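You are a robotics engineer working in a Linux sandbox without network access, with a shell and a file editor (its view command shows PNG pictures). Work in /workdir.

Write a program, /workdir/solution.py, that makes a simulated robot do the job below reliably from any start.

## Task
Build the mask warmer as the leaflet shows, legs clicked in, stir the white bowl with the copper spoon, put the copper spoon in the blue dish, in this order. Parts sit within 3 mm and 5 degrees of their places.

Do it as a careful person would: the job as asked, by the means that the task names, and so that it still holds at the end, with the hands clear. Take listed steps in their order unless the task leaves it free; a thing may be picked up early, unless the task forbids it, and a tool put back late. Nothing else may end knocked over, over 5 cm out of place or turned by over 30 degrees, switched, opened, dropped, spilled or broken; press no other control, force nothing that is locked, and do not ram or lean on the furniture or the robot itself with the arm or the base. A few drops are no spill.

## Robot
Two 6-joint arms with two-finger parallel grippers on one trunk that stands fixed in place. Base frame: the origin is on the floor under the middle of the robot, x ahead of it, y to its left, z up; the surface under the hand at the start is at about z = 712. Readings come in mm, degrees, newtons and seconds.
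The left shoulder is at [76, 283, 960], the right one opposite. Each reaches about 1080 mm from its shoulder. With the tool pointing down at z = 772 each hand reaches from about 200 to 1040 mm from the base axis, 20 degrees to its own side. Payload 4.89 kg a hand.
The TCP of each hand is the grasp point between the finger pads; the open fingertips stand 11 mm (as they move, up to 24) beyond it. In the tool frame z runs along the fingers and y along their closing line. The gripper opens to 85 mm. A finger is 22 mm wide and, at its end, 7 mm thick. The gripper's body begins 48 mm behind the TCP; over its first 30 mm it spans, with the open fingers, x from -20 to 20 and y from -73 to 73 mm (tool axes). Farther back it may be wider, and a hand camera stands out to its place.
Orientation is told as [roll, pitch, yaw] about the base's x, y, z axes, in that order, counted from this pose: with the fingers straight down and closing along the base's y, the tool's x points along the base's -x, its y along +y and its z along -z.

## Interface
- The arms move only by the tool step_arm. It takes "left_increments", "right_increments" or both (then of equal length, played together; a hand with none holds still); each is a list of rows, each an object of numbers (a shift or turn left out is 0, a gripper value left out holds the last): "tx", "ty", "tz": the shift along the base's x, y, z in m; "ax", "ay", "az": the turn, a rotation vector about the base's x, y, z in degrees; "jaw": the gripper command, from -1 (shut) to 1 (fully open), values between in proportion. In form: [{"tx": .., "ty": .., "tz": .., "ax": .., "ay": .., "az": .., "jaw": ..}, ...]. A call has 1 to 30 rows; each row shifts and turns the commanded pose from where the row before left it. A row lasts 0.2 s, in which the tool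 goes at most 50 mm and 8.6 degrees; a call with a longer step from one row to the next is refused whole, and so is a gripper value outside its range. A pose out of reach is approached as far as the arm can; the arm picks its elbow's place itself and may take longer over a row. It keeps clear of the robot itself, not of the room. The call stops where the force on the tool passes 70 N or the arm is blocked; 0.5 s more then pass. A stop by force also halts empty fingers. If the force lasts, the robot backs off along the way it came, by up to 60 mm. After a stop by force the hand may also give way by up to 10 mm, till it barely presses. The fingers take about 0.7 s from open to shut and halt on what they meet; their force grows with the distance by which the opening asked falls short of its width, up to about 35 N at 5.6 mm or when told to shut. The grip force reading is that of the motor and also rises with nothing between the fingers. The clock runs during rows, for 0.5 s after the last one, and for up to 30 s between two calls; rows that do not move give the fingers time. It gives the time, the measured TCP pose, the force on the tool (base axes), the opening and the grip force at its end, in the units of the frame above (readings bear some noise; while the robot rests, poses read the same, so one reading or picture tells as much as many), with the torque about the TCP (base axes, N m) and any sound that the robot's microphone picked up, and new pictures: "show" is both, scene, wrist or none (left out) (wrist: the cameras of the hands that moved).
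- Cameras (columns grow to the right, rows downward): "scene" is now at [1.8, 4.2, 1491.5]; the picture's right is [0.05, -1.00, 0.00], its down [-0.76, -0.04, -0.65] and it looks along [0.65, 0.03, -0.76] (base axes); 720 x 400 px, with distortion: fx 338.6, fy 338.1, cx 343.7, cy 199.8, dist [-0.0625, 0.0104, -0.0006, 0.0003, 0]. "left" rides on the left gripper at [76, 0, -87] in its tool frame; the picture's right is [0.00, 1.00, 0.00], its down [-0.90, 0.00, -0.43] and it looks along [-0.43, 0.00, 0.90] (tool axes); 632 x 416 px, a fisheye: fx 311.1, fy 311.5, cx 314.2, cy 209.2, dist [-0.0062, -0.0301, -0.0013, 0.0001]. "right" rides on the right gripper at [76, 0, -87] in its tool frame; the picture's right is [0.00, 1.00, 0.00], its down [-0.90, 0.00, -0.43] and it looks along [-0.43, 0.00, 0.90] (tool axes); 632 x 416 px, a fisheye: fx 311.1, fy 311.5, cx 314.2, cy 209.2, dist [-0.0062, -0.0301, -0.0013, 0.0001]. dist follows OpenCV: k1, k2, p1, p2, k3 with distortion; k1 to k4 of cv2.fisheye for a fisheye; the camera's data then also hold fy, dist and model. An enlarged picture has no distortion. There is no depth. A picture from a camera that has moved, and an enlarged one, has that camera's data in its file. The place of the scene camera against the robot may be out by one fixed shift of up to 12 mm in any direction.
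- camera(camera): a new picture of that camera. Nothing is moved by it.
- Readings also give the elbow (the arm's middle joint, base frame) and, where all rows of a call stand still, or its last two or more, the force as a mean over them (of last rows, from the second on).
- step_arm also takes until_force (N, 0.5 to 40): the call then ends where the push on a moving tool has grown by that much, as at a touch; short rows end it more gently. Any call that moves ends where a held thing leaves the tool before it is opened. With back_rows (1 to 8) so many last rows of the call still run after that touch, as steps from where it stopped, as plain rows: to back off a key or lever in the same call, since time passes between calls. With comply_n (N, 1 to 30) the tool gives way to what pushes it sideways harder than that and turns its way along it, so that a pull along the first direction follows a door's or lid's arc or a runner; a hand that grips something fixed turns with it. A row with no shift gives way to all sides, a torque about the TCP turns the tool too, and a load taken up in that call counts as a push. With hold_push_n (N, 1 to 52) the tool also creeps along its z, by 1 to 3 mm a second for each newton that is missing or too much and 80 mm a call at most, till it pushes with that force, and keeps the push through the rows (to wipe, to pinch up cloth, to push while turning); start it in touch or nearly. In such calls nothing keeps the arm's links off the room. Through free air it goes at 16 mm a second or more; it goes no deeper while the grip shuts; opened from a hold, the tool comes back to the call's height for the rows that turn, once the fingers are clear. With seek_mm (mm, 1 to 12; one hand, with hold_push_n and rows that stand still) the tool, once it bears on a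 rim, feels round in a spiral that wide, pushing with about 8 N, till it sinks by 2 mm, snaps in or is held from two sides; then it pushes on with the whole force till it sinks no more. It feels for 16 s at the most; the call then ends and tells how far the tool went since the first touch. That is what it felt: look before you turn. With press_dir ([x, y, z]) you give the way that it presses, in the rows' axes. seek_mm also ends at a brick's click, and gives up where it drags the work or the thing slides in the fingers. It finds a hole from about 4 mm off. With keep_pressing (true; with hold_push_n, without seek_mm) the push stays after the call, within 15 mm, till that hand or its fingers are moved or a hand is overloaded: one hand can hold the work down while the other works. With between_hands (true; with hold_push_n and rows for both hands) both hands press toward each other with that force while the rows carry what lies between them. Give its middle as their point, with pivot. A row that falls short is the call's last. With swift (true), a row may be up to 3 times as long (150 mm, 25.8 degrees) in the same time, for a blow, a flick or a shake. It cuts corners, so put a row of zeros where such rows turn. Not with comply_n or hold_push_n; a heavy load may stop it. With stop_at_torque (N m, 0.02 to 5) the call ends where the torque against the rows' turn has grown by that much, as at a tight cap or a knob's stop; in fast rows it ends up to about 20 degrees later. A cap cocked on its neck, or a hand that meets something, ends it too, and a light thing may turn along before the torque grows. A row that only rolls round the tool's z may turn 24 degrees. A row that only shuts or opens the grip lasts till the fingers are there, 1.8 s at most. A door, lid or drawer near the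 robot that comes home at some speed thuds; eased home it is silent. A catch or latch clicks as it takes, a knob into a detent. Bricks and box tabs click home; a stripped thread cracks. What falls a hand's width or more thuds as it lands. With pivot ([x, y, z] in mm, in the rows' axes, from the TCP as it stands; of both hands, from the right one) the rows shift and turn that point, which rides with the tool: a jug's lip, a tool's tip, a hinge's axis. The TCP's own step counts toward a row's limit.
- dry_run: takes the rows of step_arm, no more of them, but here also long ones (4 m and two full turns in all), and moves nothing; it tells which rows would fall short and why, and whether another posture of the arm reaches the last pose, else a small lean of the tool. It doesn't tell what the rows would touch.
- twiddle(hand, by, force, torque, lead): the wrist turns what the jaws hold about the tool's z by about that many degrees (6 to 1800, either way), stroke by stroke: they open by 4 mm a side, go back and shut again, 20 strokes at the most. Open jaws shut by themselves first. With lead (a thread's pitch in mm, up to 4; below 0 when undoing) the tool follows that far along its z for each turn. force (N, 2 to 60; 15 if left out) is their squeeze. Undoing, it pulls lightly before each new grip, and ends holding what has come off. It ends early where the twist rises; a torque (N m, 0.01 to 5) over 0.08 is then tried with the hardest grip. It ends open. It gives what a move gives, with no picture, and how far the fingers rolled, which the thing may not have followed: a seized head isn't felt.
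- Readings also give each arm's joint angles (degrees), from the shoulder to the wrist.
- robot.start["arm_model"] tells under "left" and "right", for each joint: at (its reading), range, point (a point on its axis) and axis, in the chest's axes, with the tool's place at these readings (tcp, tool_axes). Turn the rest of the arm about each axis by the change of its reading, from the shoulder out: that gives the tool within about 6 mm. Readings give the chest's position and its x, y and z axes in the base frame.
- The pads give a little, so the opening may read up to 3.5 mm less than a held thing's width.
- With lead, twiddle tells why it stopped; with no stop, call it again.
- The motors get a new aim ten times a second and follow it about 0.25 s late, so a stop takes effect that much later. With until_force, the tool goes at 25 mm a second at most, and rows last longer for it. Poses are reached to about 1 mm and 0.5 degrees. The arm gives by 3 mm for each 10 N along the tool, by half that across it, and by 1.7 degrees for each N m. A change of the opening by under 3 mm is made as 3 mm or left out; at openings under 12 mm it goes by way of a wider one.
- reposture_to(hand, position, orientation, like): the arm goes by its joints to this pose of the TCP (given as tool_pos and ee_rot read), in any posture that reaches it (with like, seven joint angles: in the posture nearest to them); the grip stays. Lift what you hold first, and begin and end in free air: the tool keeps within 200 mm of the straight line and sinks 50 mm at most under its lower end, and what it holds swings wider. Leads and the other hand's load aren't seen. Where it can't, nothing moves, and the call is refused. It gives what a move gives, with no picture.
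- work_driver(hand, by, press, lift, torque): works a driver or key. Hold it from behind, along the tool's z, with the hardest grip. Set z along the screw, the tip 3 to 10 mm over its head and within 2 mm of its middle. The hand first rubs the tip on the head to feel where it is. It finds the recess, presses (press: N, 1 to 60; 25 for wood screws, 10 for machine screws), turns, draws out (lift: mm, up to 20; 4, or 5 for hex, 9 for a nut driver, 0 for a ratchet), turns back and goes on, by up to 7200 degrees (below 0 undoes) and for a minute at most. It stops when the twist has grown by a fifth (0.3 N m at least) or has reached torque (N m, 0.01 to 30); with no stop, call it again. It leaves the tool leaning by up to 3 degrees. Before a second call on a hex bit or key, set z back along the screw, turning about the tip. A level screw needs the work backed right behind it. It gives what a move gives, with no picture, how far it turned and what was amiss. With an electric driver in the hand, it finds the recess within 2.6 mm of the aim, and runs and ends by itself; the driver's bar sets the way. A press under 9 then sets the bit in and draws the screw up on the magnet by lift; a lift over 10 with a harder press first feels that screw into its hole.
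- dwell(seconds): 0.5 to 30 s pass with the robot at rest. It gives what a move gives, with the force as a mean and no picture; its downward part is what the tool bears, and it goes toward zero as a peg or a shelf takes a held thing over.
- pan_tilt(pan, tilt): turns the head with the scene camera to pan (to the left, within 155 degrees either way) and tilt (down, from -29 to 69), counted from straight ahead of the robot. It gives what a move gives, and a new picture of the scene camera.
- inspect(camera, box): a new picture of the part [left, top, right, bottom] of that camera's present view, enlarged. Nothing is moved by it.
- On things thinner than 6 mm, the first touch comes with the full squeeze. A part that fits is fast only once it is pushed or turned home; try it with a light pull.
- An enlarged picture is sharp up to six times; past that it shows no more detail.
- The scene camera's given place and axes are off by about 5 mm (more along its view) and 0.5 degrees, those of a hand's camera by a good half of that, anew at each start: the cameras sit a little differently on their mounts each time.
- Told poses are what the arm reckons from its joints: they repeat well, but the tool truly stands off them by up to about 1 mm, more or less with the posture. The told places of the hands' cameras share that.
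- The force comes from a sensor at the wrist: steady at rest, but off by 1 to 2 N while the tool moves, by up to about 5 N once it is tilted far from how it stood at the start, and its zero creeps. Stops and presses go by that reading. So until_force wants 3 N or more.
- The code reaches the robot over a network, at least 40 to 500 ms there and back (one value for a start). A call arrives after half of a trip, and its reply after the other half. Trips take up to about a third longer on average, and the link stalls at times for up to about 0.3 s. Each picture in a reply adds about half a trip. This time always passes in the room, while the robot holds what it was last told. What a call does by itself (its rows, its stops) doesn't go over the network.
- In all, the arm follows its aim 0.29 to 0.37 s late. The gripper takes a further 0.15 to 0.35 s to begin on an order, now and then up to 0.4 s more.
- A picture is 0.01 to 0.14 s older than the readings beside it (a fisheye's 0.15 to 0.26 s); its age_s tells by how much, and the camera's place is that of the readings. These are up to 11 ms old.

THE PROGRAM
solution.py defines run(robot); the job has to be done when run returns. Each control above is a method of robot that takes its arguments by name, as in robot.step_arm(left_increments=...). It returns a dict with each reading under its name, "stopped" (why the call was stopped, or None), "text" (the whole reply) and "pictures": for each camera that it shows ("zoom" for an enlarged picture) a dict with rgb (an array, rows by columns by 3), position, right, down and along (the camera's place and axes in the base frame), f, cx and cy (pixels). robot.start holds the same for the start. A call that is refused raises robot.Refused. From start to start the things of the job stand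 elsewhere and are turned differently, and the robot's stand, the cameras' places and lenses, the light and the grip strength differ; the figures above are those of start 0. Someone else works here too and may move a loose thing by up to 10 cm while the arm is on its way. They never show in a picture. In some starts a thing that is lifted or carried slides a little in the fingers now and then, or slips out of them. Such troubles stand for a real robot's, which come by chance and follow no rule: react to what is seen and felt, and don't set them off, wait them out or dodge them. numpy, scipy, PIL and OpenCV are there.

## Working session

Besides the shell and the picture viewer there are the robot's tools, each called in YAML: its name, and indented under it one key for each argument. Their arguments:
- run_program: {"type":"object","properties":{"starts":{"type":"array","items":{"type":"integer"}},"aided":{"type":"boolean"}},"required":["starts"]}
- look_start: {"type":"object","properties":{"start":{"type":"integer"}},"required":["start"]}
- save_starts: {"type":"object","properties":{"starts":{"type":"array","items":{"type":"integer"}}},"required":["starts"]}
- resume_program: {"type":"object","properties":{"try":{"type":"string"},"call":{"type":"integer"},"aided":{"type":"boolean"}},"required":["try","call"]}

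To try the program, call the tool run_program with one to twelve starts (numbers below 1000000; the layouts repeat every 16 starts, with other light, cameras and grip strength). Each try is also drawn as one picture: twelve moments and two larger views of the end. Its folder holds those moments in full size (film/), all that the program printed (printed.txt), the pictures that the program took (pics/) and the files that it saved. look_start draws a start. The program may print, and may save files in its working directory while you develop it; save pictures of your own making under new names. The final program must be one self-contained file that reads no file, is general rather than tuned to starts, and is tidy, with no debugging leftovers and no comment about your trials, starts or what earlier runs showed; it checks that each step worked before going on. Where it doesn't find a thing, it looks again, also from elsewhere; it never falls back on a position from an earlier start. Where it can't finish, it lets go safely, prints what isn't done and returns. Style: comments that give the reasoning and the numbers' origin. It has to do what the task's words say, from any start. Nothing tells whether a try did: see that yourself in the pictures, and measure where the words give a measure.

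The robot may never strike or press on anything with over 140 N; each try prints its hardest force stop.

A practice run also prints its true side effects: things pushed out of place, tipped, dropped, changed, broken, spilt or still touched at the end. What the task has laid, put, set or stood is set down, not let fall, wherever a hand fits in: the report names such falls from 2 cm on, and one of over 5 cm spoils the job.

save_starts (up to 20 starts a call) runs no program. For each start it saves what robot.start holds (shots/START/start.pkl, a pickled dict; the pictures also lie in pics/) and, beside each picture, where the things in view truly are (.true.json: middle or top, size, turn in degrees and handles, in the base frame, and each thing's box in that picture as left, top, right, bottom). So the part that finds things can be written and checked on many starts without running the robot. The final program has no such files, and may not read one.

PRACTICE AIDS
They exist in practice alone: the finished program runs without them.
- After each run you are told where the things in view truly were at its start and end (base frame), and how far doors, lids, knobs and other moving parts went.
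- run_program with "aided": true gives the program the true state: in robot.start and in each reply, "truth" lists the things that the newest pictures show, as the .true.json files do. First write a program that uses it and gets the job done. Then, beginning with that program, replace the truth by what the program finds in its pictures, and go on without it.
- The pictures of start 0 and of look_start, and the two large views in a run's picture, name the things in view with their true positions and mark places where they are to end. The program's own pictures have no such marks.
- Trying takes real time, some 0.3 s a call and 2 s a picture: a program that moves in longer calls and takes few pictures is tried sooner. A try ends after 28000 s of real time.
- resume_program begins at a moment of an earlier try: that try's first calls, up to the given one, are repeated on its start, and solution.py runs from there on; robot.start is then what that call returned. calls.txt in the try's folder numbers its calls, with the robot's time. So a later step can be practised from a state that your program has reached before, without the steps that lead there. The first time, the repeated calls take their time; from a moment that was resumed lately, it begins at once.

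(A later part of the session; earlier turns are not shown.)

```bash
cd /workdir/dev; cat p3_vision.py
```

```text
# ------------------------------------------------------------------ pictures

class View:
    """A picture with its camera. blockers: (pose, solids) of what rides with that camera."""

    def __init__(self, picture, blockers=()):
        self.picture, self.blockers = picture, list(blockers)
        axes = np.column_stack([picture[k] for k in ("right", "down", "along")])
        self.camera = pose(picture["position"], axes)

    def logs(self):
        """In logarithms an edge is as strong in shade as in the sun; the 20 keeps the grain down."""
        return np.log(cv2.GaussianBlur(np.float32(self.picture["rgb"]), (0, 0), 0.8) + 20)

    def project(self, points):
        c = self.picture
        x, y, z = np.moveaxis(apply(inv(self.camera), points), -1, 0)
        if c.get("model") == "fisheye":
            r = np.hypot(x, y) + 1e-9
            a = np.arctan2(r, z)
            scale = np.where(a < 1.05, a * np.polyval([*c["dist"][::-1], 1], a * a), 9) / r
        else:
            scale = 1 / np.maximum(z, 1e-3)
            if c.get("model") == "radial":
                # Only for aiming enlargements, so the tiny tangential terms are left out.
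                scale = scale * np.polyval([c["dist"][1], c["dist"][0], 1], (x * x + y * y) * scale ** 2)
        return np.stack([c["f"] * x * scale + c["cx"], c.get("fy", c["f"]) * y * scale + c["cy"]], -1)

    def inside(self, pixels, border=3):
        return ((pixels >= border) & (pixels < np.array(self.picture["rgb"].shape[1::-1]) - border)).all(-1)

    def sees(self, points, blockers=()):
        """Which points are in the picture and not behind one of the solids."""
        eye = self.camera[:3, 3]
        seen = self.inside(self.project(points))
        starts = points + 0.8 * (eye - points) / norm(eye - points, axis=1, keepdims=True)
        for T, solids in [*self.blockers, *blockers]:
            start = apply(inv(T), starts)
            way = apply(inv(T), eye) - start + 1e-7
            for solid in solids:
                seen &= ~solid.crossed(start, way)
        return seen

    def pixel(self, point):
        """The size of a pixel at that point, in mm."""
        return norm(point - self.camera[:3, 3]) / self.picture["f"]

    def tints(self):
        """Each pixel's lightness, redness and yellowness against the median of the 30 cm around it."""
        cell = max(4.0, 20 * self.picture["f"] / (self.camera[2, 3] - TABLE))
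        coarse = cv2.resize(self.logs, None, fx=1 / cell, fy=1 / cell, interpolation=cv2.INTER_AREA)
        around = cv2.resize(median_filter(coarse, (15, 15, 1)), self.logs.shape[1::-1])
        return (self.logs - around) @ np.float32([[1 / 3, 1, 0], [1 / 3, -1, 1], [1 / 3, 0, -1]])

    def tinted(self, colour, points):
        """Which of these points (rows by columns of them) pass that colour test."""
        pixels = self.project(points)
        return colour(*np.moveaxis(sample(self.tints, pixels), -1, 0)) & self.inside(pixels)


def stitched(tiles):
    """One picture from enlargements that share their camera's place and axes."""
    f = tiles[0]["f"]
    corners = np.vstack([(np.array([(0, 0), t["rgb"].shape[1::-1]]) - (t["cx"], t["cy"])) * f / t["f"]
                         for t in tiles])
    (left, top), (width, height) = corners.min(0), np.ptp(corners, axis=0).astype(int)
    rgb = np.zeros((height, width, 3), np.uint8)
    for t in tiles:
        k = f / t["f"]
        shift = np.array([[k, 0, -left - k * t["cx"]], [0, k, -top - k * t["cy"]]])
        cv2.warpAffine(np.uint8(t["rgb"]), shift, (width, height), rgb, borderMode=cv2.BORDER_TRANSPARENT)
    return dict(tiles[0], rgb=rgb, fy=f, cx=-left, cy=-top)


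def sample(image, pixels):
    return cv2.remap(image, np.clip(pixels, -9, 9999).astype(np.float32), None, cv2.INTER_LINEAR,
                     borderMode=cv2.BORDER_REPLICATE)


def edge_matches(view, shape, T, window, others=()):
    """For each visible edge point of the shape at T, the picture's edge within window mm of it.
    Gives the points (shape frame), the edges' pixels, their normals, and whether one was found."""
    rows = shape.outline(T, view.camera[:3, 3])
    rows = rows[view.sees(apply(T, rows[:, :3]), [(T, shape.solids), *others])]
    if not len(rows):
        return np.zeros((0, 3)), np.zeros((0, 2)), np.zeros((0, 2)), np.zeros(0, bool)
    pixels = view.project(apply(T, rows[:, :3]))
    along = view.project(apply(T, rows[:, :3] + 0.1 * rows[:, 3:])) - pixels
    along /= norm(along, axis=1, keepdims=True) + 1e-12
    normal = along[:, ::-1] * (1, -1)
    span = max(2.0, window / view.pixel(T[:3, 3]))
    offsets = np.arange(-np.ceil(span) - 2, np.ceil(span) + 2.1, 0.5)
    across = pixels[:, None] + offsets[:, None] * normal[:, None]
    profile = np.mean([sample(view.logs, across + k * along[:, None]) for k in (-1.5, 0, 1.5)], 0)
    slope = norm(profile[:, 2:] - profile[:, :-2], axis=2)
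    before, here, after, offsets = slope[:, :-2], slope[:, 1:-1], slope[:, 2:], offsets[2:-2]
    # The table's grain and soft shadows stay under 0.02 a pixel. Of several edges a strong,
    # near one is taken.
    peak = (here >= before) & (here > after) & (here > 0.02) & (abs(offsets) <= span)
    merit = peak * np.sqrt(here) * np.exp(-(offsets / span) ** 2)
    index = np.arange(len(rows)), merit.argmax(1)
    curve = np.minimum(before[index] - 2 * here[index] + after[index], -1e-9)
    offset = offsets[index[1]] + np.clip(0.25 * (before[index] - after[index]) / curve, -0.5, 0.5)
    found = merit.max(1) > 0
    # Where the picture is burnt out, a missing edge tells nothing.
    keep = found | (profile[:, profile.shape[1] // 2].max(1) < np.log(252 + 20))
    return rows[keep, :3], (pixels + offset[:, None] * normal)[keep], normal[keep], found[keep]


def misses(view, T, matches):
    """How far, in pixels, the shape at T lies from the edges that were matched."""
    points, edges, normal, found = matches
    return ((view.project(apply(T, points[found])) - edges[found]) * normal[found]).sum(1)


def agreement(views, shape, T, others=()):
    """The share of the shape's visible edge points that lie on an edge, and their number."""
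    close = count = 0
    for view in views:
        matches = edge_matches(view, shape, T, 1.0, others)
        close += np.sum(abs(misses(view, T, matches)) < max(1.2, 0.5 / view.pixel(T[:3, 3])))
        count += len(matches[0])
    return close / max(1, count), count


def fit(views, shape, T, freedom, others=(), windows=(4, 2, 1, 1)):
    """Draws the shape from T onto the edges in one or more views. freedom holds the ways in which
    it may move, one a row, each as long as such a move is likely to be."""
    freedom = np.array(freedom, float)
    x, unit = np.zeros(len(freedom)), np.eye(len(freedom))
    for window in windows:
        matched = [(view, edge_matches(view, shape, nudged(T, x @ freedom), window, others),
                    max(0.6, window / 4 / view.pixel(T[:3, 3]))) for view in views]
        for _ in range(3):
            miss, *moved = [np.concatenate([misses(view, P, matches) / scale for view, matches, scale in matched])
                            for P in (nudged(T, (x + d) @ freedom) for d in (0, *0.01 * unit))]
            slopes = (moved - miss) / 0.01
            # Stray edges count less. Neighbours err alike, so all together count as 20 readings.
            weights = 20 / max(20, len(miss)) / (1 + miss ** 2)
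            x -= np.linalg.solve(slopes * weights @ slopes.T + unit, slopes * weights @ miss + x)
    return nudged(T, x @ freedom)


def wide_fit(views, shape, T, freedom, others=(), stride=1.0, enough=1.0):
    """fit draws the shape over no more than some 3 mm, so it is begun anew at strides to either side
    along each freedom, till enough of the edges agree or that makes no clear difference any more."""
    T = fit(views, shape, T, freedom, others)
    share = agreement(views, shape, T, others)[0]
    while share < enough:
        tries = [fit(views, shape, nudged(T, k * stride * np.array(way)), freedom, others)
                 for way in freedom for k in (-3, -2, -1, 0, 1, 2, 3)]
        shares = [agreement(views, shape, other, others)[0] for other in tries]
        if max(shares) < share + 0.04:
            break
        T, share = tries[np.argmax(shares)], max(shares)
    return T


# Freedoms: a thing that stands slides and turns. A camera that is off along its view also shows
# it too high or too low, and one that has fallen may be tilted as well.
SLIDES = np.diag([6, 6, 0, 0, 0, 5])[[0, 1, 5]]
FLOATS = np.vstack([SLIDES, (0, 0, 7, 0, 0, 0)])


def tumbles(shape, T):
    return [*np.diag([5] * 6)[:3], *(about(T, shape.middle(T), 6 * axis) for axis in np.eye(3))]


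def colour_share(view, shape, T, others=()):
    if shape.colour is None:
        return 1.0
    shares = []
    for points in (apply(T, shape.patch), apply(T, shape.halo)):
        points = points[view.sees(points, others)]
        shares.append(view.tinted(shape.colour, points[None]).mean() if len(points) else 0.0)
    return shares[0] - shares[1]


def foot_first(views, T):
    """A lying leg's pose the right way round: its foot is brass, and the pin on its top is steel."""
    foot, pin = (np.mean([sample(view.tints, view.project(apply(T, [[(0, 0, z) for z in heights]])))[..., 2]
                          for view in views]) for heights in (range(2, 6), range(82, 86)))
    print('   ends', round(foot,2), round(pin,2)) #DBG
    return T if foot > pin else T @ pose((0, 0, 88), turn((180, 0, 0)))


def search(view, shape, centre, reach, cell, count=4):
    """The likeliest poses of a shape that stands at the height of centre, within reach of it.
    The picture is redrawn as a plan at each height where the shape has edges, and the edges of
    the plan are matched against the shape's, at every place and turn."""
    rim = int(norm(shape.halo[:, :2], axis=1).max(initial=shape.radius) / cell) + 2
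    ticks = np.arange(-int(reach / cell) - rim, int(reach / cell) + rim + 1) * cell
    grid = np.stack([*np.meshgrid(ticks, ticks), np.zeros((len(ticks),) * 2)], -1) + centre
    rows = shape.edges[(shape.edges[:, 2] > 1.5)]
    levels = np.round(rows[:, 2] / 4)
    smooth = cv2.GaussianBlur(view.logs, (0, 0), max(0.3, 0.35 * cell / view.pixel(centre)))
    plans = {}
    for level in np.unique(levels):
        pixels = view.project(grid + rows[levels == level, 2].mean() * UP)
        dy, dx = np.gradient(sample(smooth, pixels), axis=(0, 1))
        # Directions as doubled angles, so that light-to-dark and dark-to-light count alike;
        # the strength levels off, so that a faint whole outline beats a bright piece of one.
        weight = view.inside(pixels) / ((dx * dx + dy * dy).sum(2) + 0.04 ** 2)
        plans[level] = [cv2.GaussianBlur(np.float32(weight * part.sum(2)), (0, 0), 0.8)
                        for part in (dx * dx - dy * dy, 2 * dx * dy)]
    if shape.colour:
        tinted = np.float32(view.tinted(shape.colour, grid + shape.patch[:, 2].mean() * UP))

    def match(plan, points, values):
        stamp = np.zeros((2 * rim + 1,) * 2, np.float32)
        cells = np.round(points[:, :2] / cell).astype(int) + rim
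        np.add.at(stamp, (cells[:, 1], cells[:, 0]), values)
        return cv2.matchTemplate(plan, stamp, cv2.TM_CCORR)

    yaws = np.arange(0, shape.period or 1, np.degrees(2 * cell / shape.radius) if shape.period else 1)
    best, best_yaw = -np.inf, 0.0
    for yaw in yaws:
        R = turn(yaw * UP)
        doubled = 2 * (np.arctan2(rows[:, 4], rows[:, 3]) + np.radians(yaw + 90))
        score = sum(match(plan, rows[levels == level, :3] @ R.T, wave(doubled[levels == level]) / len(rows))
                    for level, pair in plans.items() for plan, wave in zip(pair, (np.cos, np.sin)))
        if shape.colour:
            inner, outer = (match(tinted, p @ R.T, 1 / max(1, len(p))) for p in (shape.patch, shape.halo))
            score = score * (0.3 + 0.7 * np.maximum(inner - outer, 0))
        best, best_yaw = np.maximum(score, best), np.where(score > best, yaw, best_yaw)
    places = grid[rim:-rim, rim:-rim]
    found = []
    for _ in range(count):
        index = np.unravel_index(best.argmax(), best.shape)
        found.append((float(best[index]), flat(*places[index], best_yaw[index])))
        best[norm(places - places[index], axis=2) < 0.4 * shape.radius] = -np.inf
    return found
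```

```bash
cd /workdir/dev; cat p4_arm.py p5_world.py
```

```text
# ------------------------------------------------------------------ the arm

DOWN = np.diag([-1.0, 1.0, -1.0])
# From arm_model: where the left arm's first two axes cross.
SHOULDER = np.array([60.0, 420.0, 960.0])


class Trouble(Exception):
    """A step did not go as it should."""


def tool(yaw, lean=(0, 0)):
    """The tool's axes: leant about its own level x and y, and then turned about the vertical."""
    return turn(yaw * UP) @ turn((*lean, 0)) @ DOWN


def posture(T):
    """For the left tool at T: the arm's direction, the span from its shoulder to its wrist, and
    the last joint's angle. The lengths are those of arm_model."""
    wrist = T[:3, 3] - 242 * T[:3, 2] - SHOULDER
    azimuth = np.arctan2(wrist[1], wrist[0]) + np.arcsin(min(1, 134 / norm(wrist[:2])))
    side = np.array([-np.sin(azimuth), np.cos(azimuth), 0])
    link = np.cross(T[:3, 2], side)
    link /= norm(link)
    roll = heading((-link @ T[:3, 0], -link @ T[:3, 1]))
    return np.degrees(azimuth), norm(wrist + 134 * side - 100 * link), roll


def within_reach(T, margin=22):
    """The arm is straight at 817 mm and its last joint ends at 175 degrees; both get a margin."""
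    _, span, roll = posture(T)
    return span < 817 - margin and abs(roll) < 169


def drawn_in(T):
    """T, shifted toward the shoulder if the arm would have to be all but straight for it."""
    azimuth, span, _ = posture(T)
    return pose(turn(azimuth * UP) @ (min(0, 1.1 * (807 - span)), 0, 0)) @ T


def route(start, goal, step):
    """Poses from start to goal that begin and end gently, no more than step mm and 7 degrees apart.
    Yaw and lean change apart from each other, so a level load stays level, and the yaw goes the
    way round that the last joint can follow."""
    ends = []
    for T in (start, goal):
        _, _, z, w = Rotation.from_matrix(T[:3, :3] @ DOWN).as_quat()
        azimuth, _, roll = posture(T)
        yaw = azimuth + roll + wrap(2 * heading((w, z)) - azimuth - roll)
        ends.append(np.array([*T[:3, 3], yaw, *turn_vector(turn(-yaw * UP) @ T[:3, :3] @ DOWN)[:2]]))
    change = ends[1] - ends[0]
    count = int(1.5 * max(norm(change[:3]) / step, norm(change[3:]) / 7)) + 1
    shares = np.arange(1, count + 1) / count
    return [pose(p[:3], tool(p[3], p[4:])) for p in ends[0] + np.outer(shares ** 2 * (3 - 2 * shares), change)]


class Arm:
    def __init__(self, robot, side):
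        self.robot, self.side, self.reply = robot, side, robot.start

    @property
    def pose(self):
        R = Rotation.from_euler("xyz", self.reply[f"{self.side}_ee_rot"], degrees=True).as_matrix()
        return pose(self.reply[f"{self.side}_tool_pos"], R @ DOWN)

    @property
    def gap(self):
        return self.reply[f"{self.side}_grip_width"]

    def play(self, rows, **options):
        """Plays the rows and tells why they were stopped, if they were."""
        for first in range(0, len(rows), 30):
            self.reply = self.robot.step_arm(**{f"{self.side}_increments": rows[first:first + 30]}, **options)
            if self.reply["stopped"]:
                break
        return self.reply["stopped"]

    def rows(self, poses):
        """Rows are counted from the measured pose, which also makes up for sag and backlash."""
        steps = [(*(b[:3, 3] - a[:3, 3]) / 1000, *turn_vector(b[:3, :3] @ a[:3, :3].T))
                 for a, b in itertools.pairwise([self.pose, *poses])]
        return [dict(zip(("tx", "ty", "tz", "ax", "ay", "az"), map(float, step))) for step in steps]

    def follow(self, poses):
        """Goes through free air. The still rows let the arm come to rest for a picture."""
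        for _ in range(2):
            stopped = self.play(self.rows(poses) + [{}, {}])
            if stopped:
                raise Trouble(stopped)
            if norm(self.pose[:3, 3] - poses[-1][:3, 3]) < 3:
                return
            poses = route(self.pose, poses[-1], 15)
        raise Trouble("the arm fell short of its aim")

    def move(self, goal, step=40):
        self.follow(route(self.pose, goal, step))

    def creep(self, goal, step, force):
        """Goes straight to goal at step mm a row, and tells whether a touch ended that early."""
        change = goal[:3, 3] - self.pose[:3, 3]
        count = int(norm(change) / step) + 1
        poses = [pose(self.pose[:3, 3] + change * (k + 1) / count, self.pose[:3, :3]) for k in range(count)]
        stopped = self.play(self.rows(poses) + [{}], until_force=force)
        if stopped and "left the tool" in stopped:
            raise Trouble(stopped)
        return bool(stopped)

    def push(self, force, **options):
        """Pushes straight down, and tells whether something was heard to snap in."""
        self.play([{}] * 6, hold_push_n=force, press_dir=[0, 0, -1], **options)
        return "heard: snap" in self.reply["text"]

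    def ease_off(self):
        """Takes back a push, which leaves the aim about half a millimetre too deep for each newton."""
        for _ in range(3):
            force = self.reply[f"{self.side}_ft_force"][2]
            if force > 2.5:
                self.play([{"tz": force * 0.48 / 2000}] * 2 + [{}, {}])

    def open(self, gap):
        """Sets the fingers gap mm apart; 0 shuts them with their whole force."""
        self.play([{"jaw": gap / 42.5 - 1}, {}])


# ------------------------------------------------------------------ what stands where

# Beside the robot and high up, where the arms hide nothing of the table from the head.
PARK = {"left": (450, 540, 1150), "right": (330, -620, 1150)}


class Thing:
    """A thing's pose is kept relative to what carries it (another thing, the arm, or None for the
    table), so that it goes along when that moves. One that is doubtful may lie any way."""

    def __init__(self, shape, T, support=None):
        self.shape, self.doubtful = shape, False
        self.put(T, support)

    def put(self, T, support):
        self.support, self.local = support, inv(support.pose) @ T if support else T

    @property
    def pose(self):
        return self.support.pose @ self.local if self.support else self.local

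    @property
    def middle(self):
        return self.shape.middle(self.pose)

    @property
    def points(self):
        return apply(self.pose, self.shape.points)

    @property
    def top(self):
        return self.points[:, 2].max()

    def seen_at(self, T):
        """Takes over a pose from a picture: of the turns that look alike, the nearest to the old one."""
        turned = heading((inv(self.pose) @ T)[:, 0])
        alike = turned - wrap(turned, self.shape.period) if self.shape.period else turned
        self.put(T @ flat(0, 0, 0, -alike), self.support)


class Cell:
    """The arm, the cameras and all that is known about the things on the table."""

    def __init__(self, robot):
        self.robot, self.arm = robot, Arm(robot, "left")
        self.things, self.table, self.ground = [], TABLE, []
        self.lens = View(robot.start["pictures"]["left"])
        self.mount = inv(self.arm.pose) @ self.lens.camera
        self.mount_error, self.calibrated = np.zeros(6), False

    @property
    def load(self):
        return next((t for t in self.things if t.support is self.arm), None)

    def solids(self, but=()):
        return [(t.pose, t.shape.solids) for t in self.things if t not in but and (t.support or not t.doubtful)]

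    # -------------------------------------------------------------- moving

    def bulk(self, gap):
        """Points that outline the hand and its load, in the tool frame."""
        load = [apply(self.load.local, self.load.shape.points)] if self.load else []
        return np.vstack([hand_points(gap), *load])

    def covered(self, points, height, but):
        """Whether one of the points is inside a thing, or has one within that height over it."""
        return any(solid.crossed(apply(inv(P), points), np.tile(height * P[2, :3] + 1e-7, (len(points), 1))).any()
                   for P, solids in self.solids(but) for solid in solids)

    def clear(self, T, gap, but):
        """Whether the hand can come straight down to T. Its fingertips may touch what is under them."""
        points = apply(raised(T, 5), hand_points(gap))
        return points[:, 2].min() > self.table and not self.covered(points, 200, but)

    def safe_height(self, T):
        """The height of the TCP at which the hand and its load, near T, pass 18 mm over each thing
        that they come within 25 mm of. The table's other odds and ends are not known; they get 35 mm."""
        points = apply(T, self.bulk(self.arm.gap)[::5])
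        floor = np.full(len(points), self.table + 35)
        for thing in self.things:
            if thing is not self.load:
                spread = norm(thing.points[:, :2] - thing.middle[:2], axis=1).max()
                near = norm(points[:, :2] - thing.middle[:2], axis=1) < spread + 25
                floor[near] = np.maximum(floor[near], thing.top)
        return T[2, 3] + (floor + 18 - points[:, 2]).max()

    def travel(self, goal):
        """Goes up, across and down to goal, no higher than it takes to clear the things on the way."""
        step = 40 if not self.load else 22 if self.load.shape is BOWL else 32
        start = self.arm.pose
        height = max(self.safe_height(T) for T in [start, *route(start, goal, 25)])
        stops = [start, *(raised(T, max(0, height - T[2, 3])) for T in (start, goal)), goal]
        self.arm.follow([drawn_in(T) for a, b in itertools.pairwise(stops) for T in route(a, b, step)])

    # -------------------------------------------------------------- seeing

    def aimed(self, picture=None, hand=None):
        """A view of the hand's camera, put right by the mount's error. Without a picture it only
        tells what would be seen."""
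        hand = self.arm.pose if hand is None else hand
        view = View(picture or self.lens.picture, [(hand, hand_solids(self.arm.gap))])
        told = view.camera if picture else hand @ self.mount
        view.camera = nudged(told, (self.mount_error.reshape(2, 3) @ hand[:3, :3].T).ravel())
        return view

    def look(self, point, radius):
        """A picture of all within radius of a point: enlarged, unless that needs the whole view."""
        view = self.aimed()
        size = np.array(view.picture["rgb"].shape[1::-1])
        half = max(55, int(radius / view.pixel(point)))
        if half > 140:
            return self.aimed(self.robot.camera(camera="left")["pictures"]["left"])
        x, y = np.clip(view.project(point), half, size - half).astype(int).tolist()
        reply = self.robot.inspect(camera="left", box=[x - half, y - half, x + half, y + half])
        return self.aimed(reply["pictures"]["zoom"])

    def overview(self):
        """The table from the head, with the arm out of the way, in four enlarged quarters."""
        self.travel(pose(PARK["left"], DOWN))
        whole = View(self.robot.start["pictures"]["scene"])
        pixels = whole.project([(x, y, self.table) for x in (270, 700, 1150) for y in (-520, 0, 560)])
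        size = whole.picture["rgb"].shape[1::-1]
        xs, ys = np.linspace(np.clip(pixels.min(0), 0, size), np.clip(pixels.max(0), 0, size), 3).T.astype(int)
        boxes = [[int(v) for v in (xs[i], ys[j], xs[i + 1], ys[j + 1])] for i in (0, 1) for j in (0, 1)]
        return View(stitched([self.robot.inspect(camera="scene", box=b)["pictures"]["zoom"] for b in boxes]))

    def guesses(self, overview, shape):
        """Where the overview suggests that a thing stands, the likeliest place first."""
        found = search(overview, shape, np.array([700, 0, self.table]), 480, 2.5 if shape.period else 2, 6)
        # The head's camera may be a centimetre off, so the match is judged with the height left free.
        merits = [score * agreement([overview], shape, wide_fit([overview], shape, T, FLOATS, (), 0.3, 0.75))[0]
                  * (not self.covered([shape.middle(T)], 0, ())) for score, T in found]
        return [found[i][1] for i in np.argsort(merits)[::-1]]

    def viewpoint(self, point, distance, roll=0):
        """A pose of the hand that shows the point from that distance, leaning no more than the
        reach asks for. With a load the point is looked at beside it, and only the spoon may lean."""
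        azimuth = posture(pose(point, DOWN))[0]
        if self.load and self.load.shape is not SPOON:
            sight = (-0.1, -np.clip(self.load.local[1, 3] / 130, -0.4, 0.4), 0.92)
            level = turn(heading(self.load.pose[:, 0]) * UP) @ self.load.local[:3, :3].T
            options = [turn(yaw * UP) @ level for yaw in sorted(range(-180, 180, 20), key=abs)]
        else:
            sight = (-0.25, 0.25, 0.93) if self.load else (-0.37, 0, 0.93)
            options = [turn(turn(azimuth * UP) @ (0, -lean, 0)) @ tool(azimuth + roll) for lean in range(0, 50, 5)]
        for R in options:
            T = pose(point - R @ (distance * np.array(sight) + self.mount[:3, 3]), R)
            T = raised(T, max(0, self.safe_height(T) - T[2, 3]))
            if within_reach(T):
                return T
        raise Trouble("it is out of reach")

    def visit(self, point, radius, distance, roll=0):
        self.travel(self.viewpoint(point, distance, roll))
        return self.look(point, radius)

    def recognise(self, views, thing, T, freedom, stride=0.3, enough=0.8):
        """The thing's pose near T, or None if the pictures don't bear it out."""
        others = self.solids(but=[thing])
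        T = wide_fit(views, thing.shape, T, freedom, others, stride, enough)
        share, count = agreement(views, thing.shape, T, others)
        return T if count >= 25 and share > thing.shape.least else None

    def merit(self, views, thing, T):
        """How well the pictures show a thing at T: 0 where another thing is, and 0 for the wrong
        colour, unless nearly all edges agree. (Colours are told against the table, so they are
        less sure on other ground.) What is mostly hidden counts less."""
        shape, others = thing.shape, self.solids(but=[thing])
        share, count = agreement(views, shape, T, others)
        coloured = share > 0.85 or max(colour_share(view, shape, T, others) for view in views) > 0.12
        return share * count / (count + 25) if coloured and not self.covered([shape.middle(T)], 0, [thing]) else 0

    def confirm(self, thing):
        """Checks from here that a thing is about where it was, and notes its exact place."""
        T = self.recognise([self.look(thing.middle, thing.shape.size + 20)], thing, thing.pose, SLIDES)
        if T is not None:
            thing.seen_at(T)
        return T is not None

    def spot(self, thing):
        """Looks for a thing that stands within 35 mm of where it is expected."""
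        shape, place = thing.shape, thing.pose[:3, 3]
        view = self.visit(thing.middle, shape.radius + 50, 285)
        for _, guess in search(view, shape, place, 35, 1.4, 2):
            T = self.recognise([view], thing, guess, SLIDES if self.calibrated else FLOATS)
            if T is not None and self.merit([view], thing, T):
                thing.seen_at(raised(T, place[2] - T[2, 3]))
                return True
        return False

    def stations(self, thing, outlines):
        """Where to look for a lost thing, how far around, and with what roll of the hand: at its
        last place, then as far as it may have rolled or been moved, then where the head suggests."""
        yield from ((thing.middle[:2], reach, roll) for reach, roll in ((60, 0), (200, 0), (200, 80), (200, -80)))
        if not self.load:
            overview = self.overview()
            yield from ((T[:2, 3], 200, 0) for outline in outlines for T in self.guesses(overview, outline)[:2])

    def seek(self, thing):
        """Finds a thing whichever way it lies. What one picture suggests has to hold in a second
        one from another side, which also tells its height and its tilt."""
        shape, refuted = thing.shape, []
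        landings = LANDINGS.get(shape, [(shape, [pose()], (0,))])

        def freedom(T):
            return tumbles(shape, T) if shape in LANDINGS else SLIDES if self.calibrated else FLOATS

        for point, reach, roll in self.stations(thing, [outline for outline, _, _ in landings]):
            far = self.visit(np.array([*point, self.table]), reach + shape.size, 270 + reach / 2, roll)
            suspects = [fit([far], shape, guess @ rest, freedom(guess @ rest), self.solids(but=[thing]))
                        for outline, rests, levels in landings for level in levels
                        for _, guess in search(far, outline, np.array([*point, self.table + level]), reach, 1.2 + reach / 250)
                        for rest in rests]
            suspects = sorted(((self.merit([far], thing, T), T) for T in suspects
                               if all(norm(shape.middle(T) - place) > 15 for place in refuted)), key=lambda s: -s[0])
            print('   suspects', shape.name, reach, roll, [(round(float(m),2), _p(T)) for m,T in suspects[:3]]) #DBG
            if not suspects or suspects[0][0] < 0.35:
                continue
            place = shape.middle(suspects[0][1])
            close = self.visit(place, shape.size + 25, 240, roll - np.copysign(80, roll))
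            views = [far, close] if self.calibrated else [close]
            alike = [T for _, T in suspects if norm(shape.middle(T) - place) < 50][:4]
            found = [T for T in (self.recognise(views, thing, T, freedom(T)) for T in alike) if T is not None]
            T = max(found, key=lambda T: self.merit(views, thing, T), default=None)
            if T is not None and self.merit(views, thing, T):
                if shape not in LANDINGS:
                    return thing.seen_at(raised(T, self.table - T[2, 3]))
                return thing.put(foot_first(views, T) if shape is LEG and tilt(T) > 50 else T, None)
            refuted.append(place)
        raise Trouble(f"the {shape.name} was not found")

    def locate(self, thing):
        if not self.load:
            self.arm.open(85)
        if thing.support:
            self.locate(thing.support)
            found = self.confirm(thing) or self.spot(thing)
        else:
            found = not thing.doubtful and self.spot(thing)
        if not found:
            self.seek(thing)
        thing.doubtful = False
        self.ground.append(thing.points[:, :2])

    def calibrate(self, base):
        """The hand's camera sits up to 7 mm off its told place, mostly along its view. Seen with the
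        hand turned three ways, the base is in one place only for the right error of the mount."""
        self.mount_error = np.zeros(6)
        shots = []
        for roll in (-90, 0, 90):
            view = self.visit(apply(base.pose, (0, 0, BASE.height)), 120, 260, roll)
            T = search(view, BASE, base.pose[:3, 3], 30, 1.5, 1)[0][1]
            T = self.recognise([view], base, T, np.diag([10, 10, 6, 0.4, 0.4, 3]))
            if T is None:
                raise Trouble("the base was not where it had been")
            base.seen_at(T)
            shots.append((view.picture, self.arm.pose, edge_matches(view, BASE, base.pose, 1)))
            base.seen_at(flat(*T[:2, 3], self.table, heading(T[:, 0])))

        def residuals(x):
            self.mount_error = x[:6] * (2, 2, 5, 0.3, 0.3, 0.3)
            T = nudged(base.pose, x[6:] @ SLIDES)
            return np.concatenate([x, *(misses(self.aimed(p, hand), T, m) / 8 for p, hand, m in shots)])

        x = least_squares(residuals, np.zeros(9), loss="soft_l1").x
        if np.percentile(8 * abs(residuals(x)), 80) > 2:
            raise Trouble("the base moved while it was measured")
        base.seen_at(nudged(base.pose, x[6:] @ SLIDES))
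        self.calibrated = True

    def feel_table(self, base):
        """One view can't tell a height from the camera's error along its view, so the shut
        fingertips touch the top of the base, between its recess and its edge."""
        spot = apply(base.pose, (50, 0, BASE.height))
        goal = pose(spot + fingertip(0) * UP, tool(posture(pose(spot, DOWN))[0]))
        self.arm.open(0)
        self.travel(raised(goal, 20))
        if not self.arm.creep(raised(goal, -15), 2, 4):
            raise Trouble("the base was not felt")
        step = self.arm.pose[2, 3] - goal[2, 3]
        self.table += step
        for thing in self.things:
            if not thing.support:
                thing.put(raised(thing.pose, step), None)
        self.arm.move(raised(self.arm.pose, 30))
        self.arm.open(85)
```

```bash
cd /workdir/dev; cat p6_job.py
```

```text
# ------------------------------------------------------------------ grips

def pinch(point, yaw, lean, width, depth=0.0):
    """The hand with the middle of its pads, depth behind the fingertips, over a point. It is raised
    with the lean, so that the lowest corner of the open fingertips is at that point's height."""
    R = tool(yaw, lean)
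    tip = np.add(point, abs(R[2, :2]) @ (11, 16) * UP) + depth * (R[:, 2] - R[2, 2] * UP)
    return pose(tip - fingertip(width) * R[:, 2], R)


class Hold:
    """How a part is taken that lies in the pose rest: the opening that shows it is held, the opening
    to come and go with, and the hand's poses, each with a cost. The spare ones only do for moving
    it elsewhere. With feel, the fingertips go down till they touch."""

    def __init__(self, width, gap, grips, spare=(), feel=False, rest=pose()):
        self.width, self.gap, self.feel, self.rest = width, gap, feel, rest
        self.grips, self.spare = ([(cost, inv(rest) @ grip) for cost, grip in some] for some in (grips, spare))


YAWS = range(0, 360, 15)


def round_hold(width, height):
    """Across an upright cylinder, with the fingertips at this height."""
    return Hold(width, width + 24, [((lean / 12) ** 2, pinch((0, 0, height), yaw, (0, lean), width, 8))
                                    for yaw in YAWS for lean in (0, -10, 10, -20, 20, -30)])


def wall_pinch(radius, z, yaw, lean, depth=0.0):
    """Astride a round wall, on the side of the hand's y that the radius's sign gives."""
    return pinch(turn(yaw * UP) @ (0, radius, z), yaw, lean, 5, depth)


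def spoon_hold(rest):
    """By the edges of its handle, where that is wide enough not to roll over. Fingers that point
    toward the spoon's bowl leave less to turn for stirring, and the camera is best on that side,
    where it sees the tip. Close beside the warmer the hand has to lean far to clear the plate."""
    grips = [(cost + (side / 7) ** 2 + ((24 - lean) / 6) ** 2, pinch((-50, 0, 0), yaw, (side, way * lean), 12, 6))
             for cost, yaw, way in ((0, 180, 1), (3, 0, -1)) for side in (-5, 0, 5) for lean in range(0, 37, 6)]
    spare = [((x + 50) / 4 + side ** 2 / 9 + (lean / 20) ** 2, pinch((x, 0, 0), yaw, (side, lean), 12, 6))
             for x in (-50, -30) for yaw in (0, 180) for side in (-5, 0, 5) for lean in range(-30, 61, 10)]
    return Hold(12, 23, grips, spare, feel=True, rest=rest)


HOLDS = {
    # The fingertips end 3 mm over the base once the cup is in its recess, which is 13 mm deep.
    CUP: round_hold(48, 16),
    # Likewise over the cup's rim, which is 26 mm over its floor.
    CANDLE: round_hold(38, 28.5),
    # Low enough for the whole pad to lie on the leg.
    LEG: round_hold(14, 42),
    # By its ring, away from the corners, where the pins come through. The ring is only 13 mm high,
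    # so the fingertips stand on the plate and help to keep it level. It has 16 facets, and the corner
    # between two should lie on the deep side of a leaning pad: that makes the 6 degrees.
    PLATE: Hold(5, 20, [((lean / 10) ** 2, wall_pinch(55.7 * side, 5, yaw + 6 * side * np.sign(lean), (0, lean), 6))
                        for yaw in np.arange(0, 360, 22.5) if yaw % 90 != 45
                        for side in (-1, 1) for lean in range(-21, 22, 7)], feel=True),
    # By its wall, 24 mm deep. The wall and the lip flare by 13 degrees; with the fingers at that
    # slant the bowl hangs level.
    BOWL: Hold(7, 30, [((lean / 8) ** 2, wall_pinch(53.5 * side, 37.5, yaw, (-13 * side, lean)))
                       for yaw in YAWS for side in (-1, 1) for lean in (0, -10, 10)]),
    SPOON: spoon_hold(pose()),
}
HOLDS_WHEN_FALLEN = {
    # From over its top end, half way to level, so that the hand leans as much again to stand it up.
    LEG: Hold(14, 28, [(x * x / 50 + ((abs(lean) - 45) / 10) ** 2, pinch((6 + x, 0, 0), yaw, (0, lean), 14, 10))
                       for x in (-10, 0, 10) for yaw, lean in ((0, 55), (0, 45), (0, 35), (180, -35))],
              [(x * x / 50 + (side / 7) ** 2 + (lean / 20) ** 2, pinch((x, 0, 0), yaw, (side, lean), 14, 10))
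               for x in (-20, 0, 20) for yaw in (0, 180) for side in (-10, 0, 10) for lean in range(-30, 46, 15)],
              feel=True, rest=ON_ITS_SIDE),
    SPOON: spoon_hold(FACE_DOWN),
}


def strain(T):
    """What a pose of the hand costs. With the last joint near 0 the camera is on the robot's
    side, away from the leaflet. Reach is best kept to spare, also for coming down from above."""
    _, span, roll = posture(raised(T, 90))
    return (roll / 70) ** 2 + (max(0, span - 765) / 15) ** 2 if span < 807 and within_reach(T, 10) else np.inf


class Seat:
    """Where a part belongs: the poses that it may have on another thing (None for the table), into
    which it sinks by depth. Within slack of the bottom it may be let go."""

    def __init__(self, support, poses, depth=0, slack=3):
        self.support, self.poses, self.depth, self.slack = support, poses, depth, slack

    def place(self, local):
        return self.support.pose @ local if self.support else local


def turns(x, y, z, step=15):
    return [flat(x, y, z, yaw) for yaw in range(0, 360, step)]


# ------------------------------------------------------------------ the job

# Empty fingers shut to nothing; the thinnest thing that they can hold is the spoon's handle, 2 mm.
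EMPTY = 1.0


class Job(Cell):
    def __init__(self, robot):
        super().__init__(robot)
        self.hold, self.origin, self.mishaps = None, None, 0

    # -------------------------------------------------------------- taking

    def plans(self, thing, start, grips, seat):
        """The ways to bring a thing from start to a seat, the easiest first: the cost, one of the
        grips, and the thing's pose on the seat."""
        @functools.cache
        def free(index):
            return thing is self.load or self.clear(start @ grips[index][1], self.hold.gap, [thing, thing.support])

        costs = [cost + (0 if thing is self.load else strain(start @ grip)) for cost, grip in grips]
        ways = [(cost + strain(seat.place(local) @ grips[index][1]), index, local)
                for index, cost in enumerate(costs) if cost < np.inf for local in seat.poses]
        for cost, index, local in sorted(ways, key=lambda way: way[0]):
            grip = grips[index][1]
            if cost < np.inf and free(index) and self.clear(seat.place(local) @ grip, self.hold.gap, [thing, seat.support]):
                yield cost, grip, local

    def vacancies(self, thing):
        """Poses in which a thing could lie as it does now, between the places where things have been
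        found to stand and at least 20 mm from all others; those with the most room first."""
        ground = Delaunay(np.vstack(self.ground))
        others = KDTree(np.vstack([t.points[:, :2] for t in self.things if t is not thing]))
        rooms = []
        for x, y in itertools.product(*map(np.arange, ground.min_bound, ground.max_bound, (30, 30))):
            for T in turns(x, y, self.table, 30):
                points = apply(T @ self.hold.rest, thing.shape.points[::4])
                if ground.find_simplex(points[:, :2]).min() >= 0:
                    rooms.append((others.query(points[:, :2])[0].min(), T @ self.hold.rest))
        return (T for room, T in sorted(rooms, key=lambda room: -room[0])
                if room > 20 and not self.covered([thing.shape.middle(T)], 200, [thing]))

    def make_room(self, thing, seat):
        """Moves a thing that can't be seated from how it lies to where it can."""
        places = [(cost, T) for T in itertools.islice(self.vacancies(thing), 80)
                  for cost, _, _ in itertools.islice(self.plans(thing, T, self.hold.grips, seat), 1)]
        aside = Seat(None, [T for _, T in sorted(places, key=lambda place: place[0])[:25]])
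        for _, grip, place in self.plans(thing, thing.pose, self.hold.grips + self.hold.spare, aside):
            self.pick(thing, grip)
            return self.lay_down(place, None)

    def take(self, thing, seat):
        """Finds a thing and picks it up with a grip that will do for its seat."""
        if thing.doubtful:
            self.locate(seat.support)
        for _ in range(2):
            self.locate(thing)
            self.hold = (HOLDS if tilt(thing.pose) < 50 else HOLDS_WHEN_FALLEN).get(thing.shape, HOLDS[thing.shape])
            for _, grip, _ in self.plans(thing, thing.pose, self.hold.grips, seat):
                return self.pick(thing, grip)
            self.make_room(thing, seat)
        raise Trouble(f"there is no room to take the {thing.shape.name}")

    def pick(self, thing, grip):
        arm, hold = self.arm, self.hold
        arm.open(hold.gap)
        lift = thing.top + 15 - apply(thing.pose @ grip, hand_points(hold.gap))[:, 2].min()
        self.travel(raised(thing.pose @ grip, lift))
        if not self.confirm(thing):
            raise Trouble(f"the {thing.shape.name} is no longer there")
        thing.doubtful = True
        goal = thing.pose @ grip
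        arm.move(raised(goal, lift))
        if not arm.creep(raised(goal, 4 if hold.feel else 0), 4, 7) and hold.feel:
            arm.creep(raised(goal, -4), 1.5, 3.5)
        if not -5 < arm.pose[2, 3] - goal[2, 3] < 3:
            raise Trouble(f"the fingers did not get down around the {thing.shape.name}")
        if not self.confirm(thing) or apart(thing.pose @ grip, arm.pose) > 3:
            raise Trouble(f"the {thing.shape.name} is not between the fingers")
        arm.open(0)
        if not self.gripping():
            arm.open(hold.gap)
            raise Trouble(f"the fingers did not shut on the {thing.shape.name}")
        self.origin, self.mishaps = (thing.pose, thing.support), 0
        thing.put(thing.pose, arm)
        # Shutting has drawn it to the middle between the pads.
        thing.local[1, 3] = inv(grip)[1, 3]
        self.lift(30)

    def lift(self, height):
        """A load that slips on the way up may be left hanging by its rim, and would fall on the way.
        So one that has slid by half the depth of the shallowest grip goes straight back down."""
        self.arm.move(raised(self.arm.pose, height), 6)
        try:
            if self.check_load() > 5:
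                raise Trouble(f"the {self.load.shape.name} has slid down in the fingers")
        except Trouble:
            if self.arm.gap > EMPTY:
                self.arm.creep(raised(self.arm.pose, -height), 3, 4)
            self.let_go(*self.origin)
            raise

    def gripping(self):
        """The pads give, so the opening may read up to 3.5 mm short."""
        return -3.5 < self.arm.gap - self.hold.width < 4

    def check_load(self):
        """Measures how the load sits in the fingers, and tells how far it has slid between the pads."""
        thing, hand = self.load, self.arm.pose
        if not self.gripping():
            raise Trouble(f"the {thing.shape.name} has slipped out or turned over")
        pads = apply(hand, (0, 0, fingertip(self.arm.gap) - 8))
        x, y, z = hand[:3, :3].T
        sag = 3 if thing.shape in (PLATE, BOWL) else 0.8
        freedom = [(*(size * axis), 0, 0, 0) for size, axis in ((0.6, x), (0.5, y), (2, UP))]
        freedom += [about(thing.pose, pads, axis) for axis in (sag * x, 3 * y, 0.4 * sag * z)]
        # The spoon's highlights run like its edges and would lead a needless search astray.
        T = self.recognise([self.look(thing.middle, thing.shape.size + 12)], thing, thing.pose, freedom,
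                           stride=1, enough=0.6 if thing.shape is SPOON else 1)
        if T is None:
            raise Trouble(f"the {thing.shape.name} is not in the fingers as it was taken")
        slide = norm(apply(T @ inv(thing.pose), pads) - pads)
        print('   in hand', thing.shape.name, (T[:3,3]-thing.pose[:3,3]).round(1), turn_vector(T@inv(thing.pose))@hand[:3,:3], 'w', self.arm.gap, 'slide', round(slide,1)) #DBG
        thing.put(T, self.arm)
        return slide

    # -------------------------------------------------------------- putting

    def seating(self, seat):
        """The way round in which the load is easiest to seat."""
        for _, _, local in self.plans(self.load, self.load.pose, [(0, inv(self.load.local))], seat):
            return local
        raise Trouble(f"there is no room to put the {self.load.shape.name}")

    def bring(self, seat, local):
        """Carries the load over a pose on its seat, 15 mm above all that stands there, and measures
        both from there. It is brought again if it has turned by more degrees than the seat has slack."""
        for _ in range(4):
            place = seat.place(local)
            top = max(t.top for t in self.things if t is not self.load and apart(t.pose, place) < 80)
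            lift = top + 15 - apply(place, self.load.shape.points)[:, 2].min()
            self.travel(raised(place @ inv(self.load.local), lift))
            if not self.confirm(seat.support):
                self.locate(seat.support)
                continue
            self.check_load()
            if norm(turn_vector(self.load.pose @ inv(seat.place(local)))) < seat.slack:
                return
        raise Trouble(f"the {self.load.shape.name} could not be brought over its place")

    def line_up(self, place, above):
        """Brings the load exactly over a place. The arm's aim goes in steps of a millimetre and
        half a degree, so what the first move leaves is made up in whole millimetres."""
        arm = self.arm
        arm.move(raised(place @ inv(self.load.local), above), 12)
        miss = np.round(0.9 * (place - self.load.pose)[:2, 3])
        if miss.any():
            arm.move(pose((*miss, 0)) @ arm.pose)

    def click_in(self, place):
        """Pushes a leg home. A light push first sinks a foot that is in its hole, which is 11 mm
        deep. Only one that stays high gets the spiral, which from inside would drag the base about."""
        arm = self.arm
        clicked = arm.push(12)
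        if not clicked and self.load.pose[2, 3] - place[2, 3] > 6:
            arm.ease_off()
            clicked = arm.push(30, seek_mm=4)
        for force in (30, 42):
            if not clicked and self.load.pose[2, 3] - place[2, 3] < 6:
                clicked = arm.push(force)
        arm.ease_off()
        if not clicked:
            raise Trouble("the leg did not click")

    def let_go(self, T, support):
        thing = self.load
        self.arm.open(self.hold.gap)
        thing.put(T, support)
        self.arm.move(raised(self.arm.pose, 45), 20)

    def lay_down(self, T, support):
        """Sets the load down by feel."""
        goal = T @ inv(self.load.local)
        self.travel(raised(goal, 40))
        self.arm.creep(raised(goal, -15), 2, 4)
        self.let_go(T, support)

    def set_down(self, seat):
        arm, thing = self.arm, self.load
        local = self.seating(seat)
        self.bring(seat, local)
        place = seat.place(local)
        self.line_up(place, seat.depth + 5)
        arm.creep(raised(arm.pose, place[2, 3] - thing.pose[2, 3] - 3), 2, 4)

        def high():
            return thing.pose[2, 3] - place[2, 3] > seat.slack

        if thing.shape is LEG:
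            self.click_in(place)
        elif high():
            # It may only have slid down in the fingers.
            self.check_load()
            if high():
                arm.push(8, seek_mm=4)
                arm.ease_off()
            if high():
                raise Trouble(f"the {thing.shape.name} did not go into its place")
        self.let_go(place, seat.support)

    def check_seated(self, thing):
        """The parts of the warmer have to sit within 3 mm and 5 degrees; the spoon has room in its dish."""
        place, loose = thing.pose, thing.shape is SPOON
        self.arm.open(85)
        view = self.visit(thing.middle, thing.shape.radius + 40, 230)
        freedom = SLIDES if loose else np.diag([2, 2, 1, 2, 2, 2 if thing.shape.period else 0])
        T = self.recognise([view], thing, place, freedom, stride=0.5 if loose else 1, enough=1)
        if T is None or norm(T[:3, 3] - place[:3, 3]) > (12 if loose else 3) or tilt(inv(place) @ T) > 4:
            thing.put(place, None)
            raise Trouble(f"the {thing.shape.name} does not sit in its place")
        thing.put(pose((*(T - place)[:2, 3], 0)) @ place, thing.support)

    def put(self, thing, seat):
        if not self.load:
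            self.take(thing, seat)
        self.set_down(seat)
        # A leg's click has told that it is home.
        if thing.shape is not LEG:
            self.check_seated(thing)

    # -------------------------------------------------------------- stirring

    def over_oil(self, bowl, roll):
        """Measures the bowl, with the camera looking down past the spoon."""
        for _ in range(3):
            self.travel(self.viewpoint(bowl.middle, 280, roll))
            if self.confirm(bowl):
                return
            self.locate(bowl)
        raise Trouble("the bowl was not seen from above")

    def specks(self, bowl):
        """The share of the oil's middle that is taken up by pale drops that are not mixed in.
        A drop is 0.8 bluer, in logarithms, than the oil around it and under 21 mm wide."""
        middle = apply(bowl.pose, (0, 0, 22))
        view = self.look(middle, 70)
        pickle.dump(dict(picture=view.picture,camera=view.camera,hand=self.arm.pose,gap=self.arm.gap,bowl=bowl.pose,spoon=self.load.pose),open(f'oil{self.robot._c}.pkl','wb')) #DBG
        ticks = np.arange(-40.0, 41)
        grid = np.stack([*np.meshgrid(ticks, ticks), np.zeros((81, 81))], -1)
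        pale = sample(view.logs, view.project(middle + grid)) @ np.float32([-1, 0, 1])
        drops = cv2.morphologyEx(pale, cv2.MORPH_TOPHAT, cv2.getStructuringElement(cv2.MORPH_ELLIPSE, (21, 21)))
        return np.mean(drops[norm(grid, axis=2) < 28] > 0.25)

    def go_round(self, spoon, bowl, rounds):
        # Nearly upright, all of the spoon goes round the bowl's middle. Its tip is 4 mm over the
        # bowl's floor, which is 6.5 mm thick, so that it doesn't drag and turn in the fingers.
        upright = pose((2, 0, 10.5), turn((0, 82, 0))) @ pose(-apply(self.hold.rest, SPOON_SIDE[-1])) @ self.hold.rest
        middle = bowl.pose @ self.seating(Seat(bowl, [T @ upright for T in turns(0, 0, 0)])) @ inv(spoon.local)
        self.travel(raised(middle, 75))
        if self.arm.creep(middle, 4, 4):
            raise Trouble("the spoon did not get down into the bowl")
        # The bowl's floor is 47 mm in radius and the spoon 33 mm wide, which leaves 4 mm to the wall.
        done = np.arange(1, rounds * 12 + 1) / 12
        radii = 26 * np.clip(2 * np.minimum(done, rounds - done), 0, 1)
        self.arm.follow([pose(turn(360 * n * UP) @ (r, 0, 0)) @ middle for r, n in zip(radii, done)])
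        self.arm.move(raised(middle, 75), 12)

    def stir(self, spoon, bowl, rest):
        if not self.load:
            self.locate(rest.support)
            self.take(spoon, rest)
        self.over_oil(bowl, 0)
        self.check_load()
        print('   specks before', round(self.specks(bowl), 3)) #DBG
        self.go_round(spoon, bowl, 17)
        # A lamp's reflection looks like a drop, but not from every side.
        for roll in (0, 50):
            self.over_oil(bowl, roll)
            print('   specks after', round(self.specks(bowl), 3)) #DBG
            if self.specks(bowl) < 0.02:
                return
        # The spoon may not sit in the fingers as it is reckoned to, so it is taken anew.
        self.lay_down(*self.origin)
        raise Trouble("the oil is not mixed yet")

    # -------------------------------------------------------------- the steps

    def survey(self):
        Arm(self.robot, "right").move(pose(PARK["right"], tool(-30)))
        overview = self.overview()
        self.things = []
        for shape in (BASE, BLOCK, DISH, BOWL, PLATE, CUP, CANDLE, SPOON):
            self.things.append(Thing(shape, self.guesses(overview, shape)[0]))
        block = self.things[1]
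        self.things += [Thing(LEG, block.pose @ flat(*slot, 9), block) for slot in SLOTS]

    def measure(self, base):
        self.locate(base)
        self.feel_table(base)
        self.calibrate(base)

    def recover(self):
        """Gets the hand back into free air after a trouble. A grip that has failed twice is given up."""
        self.arm.ease_off()
        if self.load:
            self.arm.open(0)
        if self.load and self.arm.gap < EMPTY:
            self.load.put(flat(*self.load.middle[:2], self.table), None)
        self.arm.move(raised(self.arm.pose, np.clip(self.safe_height(self.arm.pose) - self.arm.pose[2, 3], 0, 100)), 10)
        self.mishaps += 1
        if self.load and self.mishaps >= 2:
            self.lay_down(*self.origin)

    def attempt(self, task, step):
        """Tries a step till it works, and tells whether it did."""
        for tries in range(7):
            try:
                if tries:
                    self.recover()
                step()
                return True
            except (Trouble, self.robot.Refused) as trouble:
                print(f"Trouble ({task}): {trouble}")
        return False

    def put_leg(self, legs, base, socket):
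        leg = self.load or min((leg for leg in legs if leg.support is not base),
                               key=lambda leg: (leg.support is not None, norm(leg.pose[:3, 3] - SHOULDER)))
        self.put(leg, Seat(base, turns(*socket, 9.5), 11))

    def steps(self):
        """The job, in its order. The seats' heights and depths follow from the parts' sizes."""
        base, _, dish, bowl, plate, cup, candle, spoon, *legs = self.things
        rest = Seat(dish, [T @ face for T in turns(0, 0, 3.5, 180) for face in (pose(), FACE_DOWN)], 12, slack=8)
        # The far legs go in first, so that the hand need not reach over the others.
        sockets = sorted(SOCKETS, key=lambda s: -norm(apply(base.pose, (*s, 0)) - SHOULDER))
        return [("measure the base", lambda: self.measure(base)),
                ("set the cup in the base", lambda: self.put(cup, Seat(base, turns(0, 0, 7), 13))),
                ("set the candle in the cup", lambda: self.put(candle, Seat(cup, turns(0, 0, 4), 26))),
                *((f"click in leg {n}", functools.partial(self.put_leg, legs, base, socket))
                  for n, socket in enumerate(sockets, 1)),
                ("lay the plate on the legs", lambda: self.put(plate, Seat(base, turns(0, 0, 86, 90), 12))),
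                ("set the bowl in the ring", lambda: self.put(bowl, Seat(plate, turns(0, 0, 5), 14, slack=6))),
                ("stir the bowl", lambda: self.stir(spoon, bowl, rest)),
                ("lay the spoon in the dish", lambda: self.put(spoon, rest)),
                ("check that the warmer still stands", lambda: self.check_seated(bowl))]

    def withdraw(self):
        if self.load:
            self.lay_down(*self.origin)
        self.travel(pose(PARK["left"], tool(0)))


def run(robot):
    job = Job(robot)
    if not job.attempt("survey the table", job.survey):
        print("Not done: the whole job.")
        return
    steps = job.steps()
    while steps and job.attempt(*steps[0]):
        steps.pop(0)
    job.attempt("take the hand away", job.withdraw)
    print("Not done: " + "; ".join(task for task, _ in steps) + "." if steps else "The job is done.")
```

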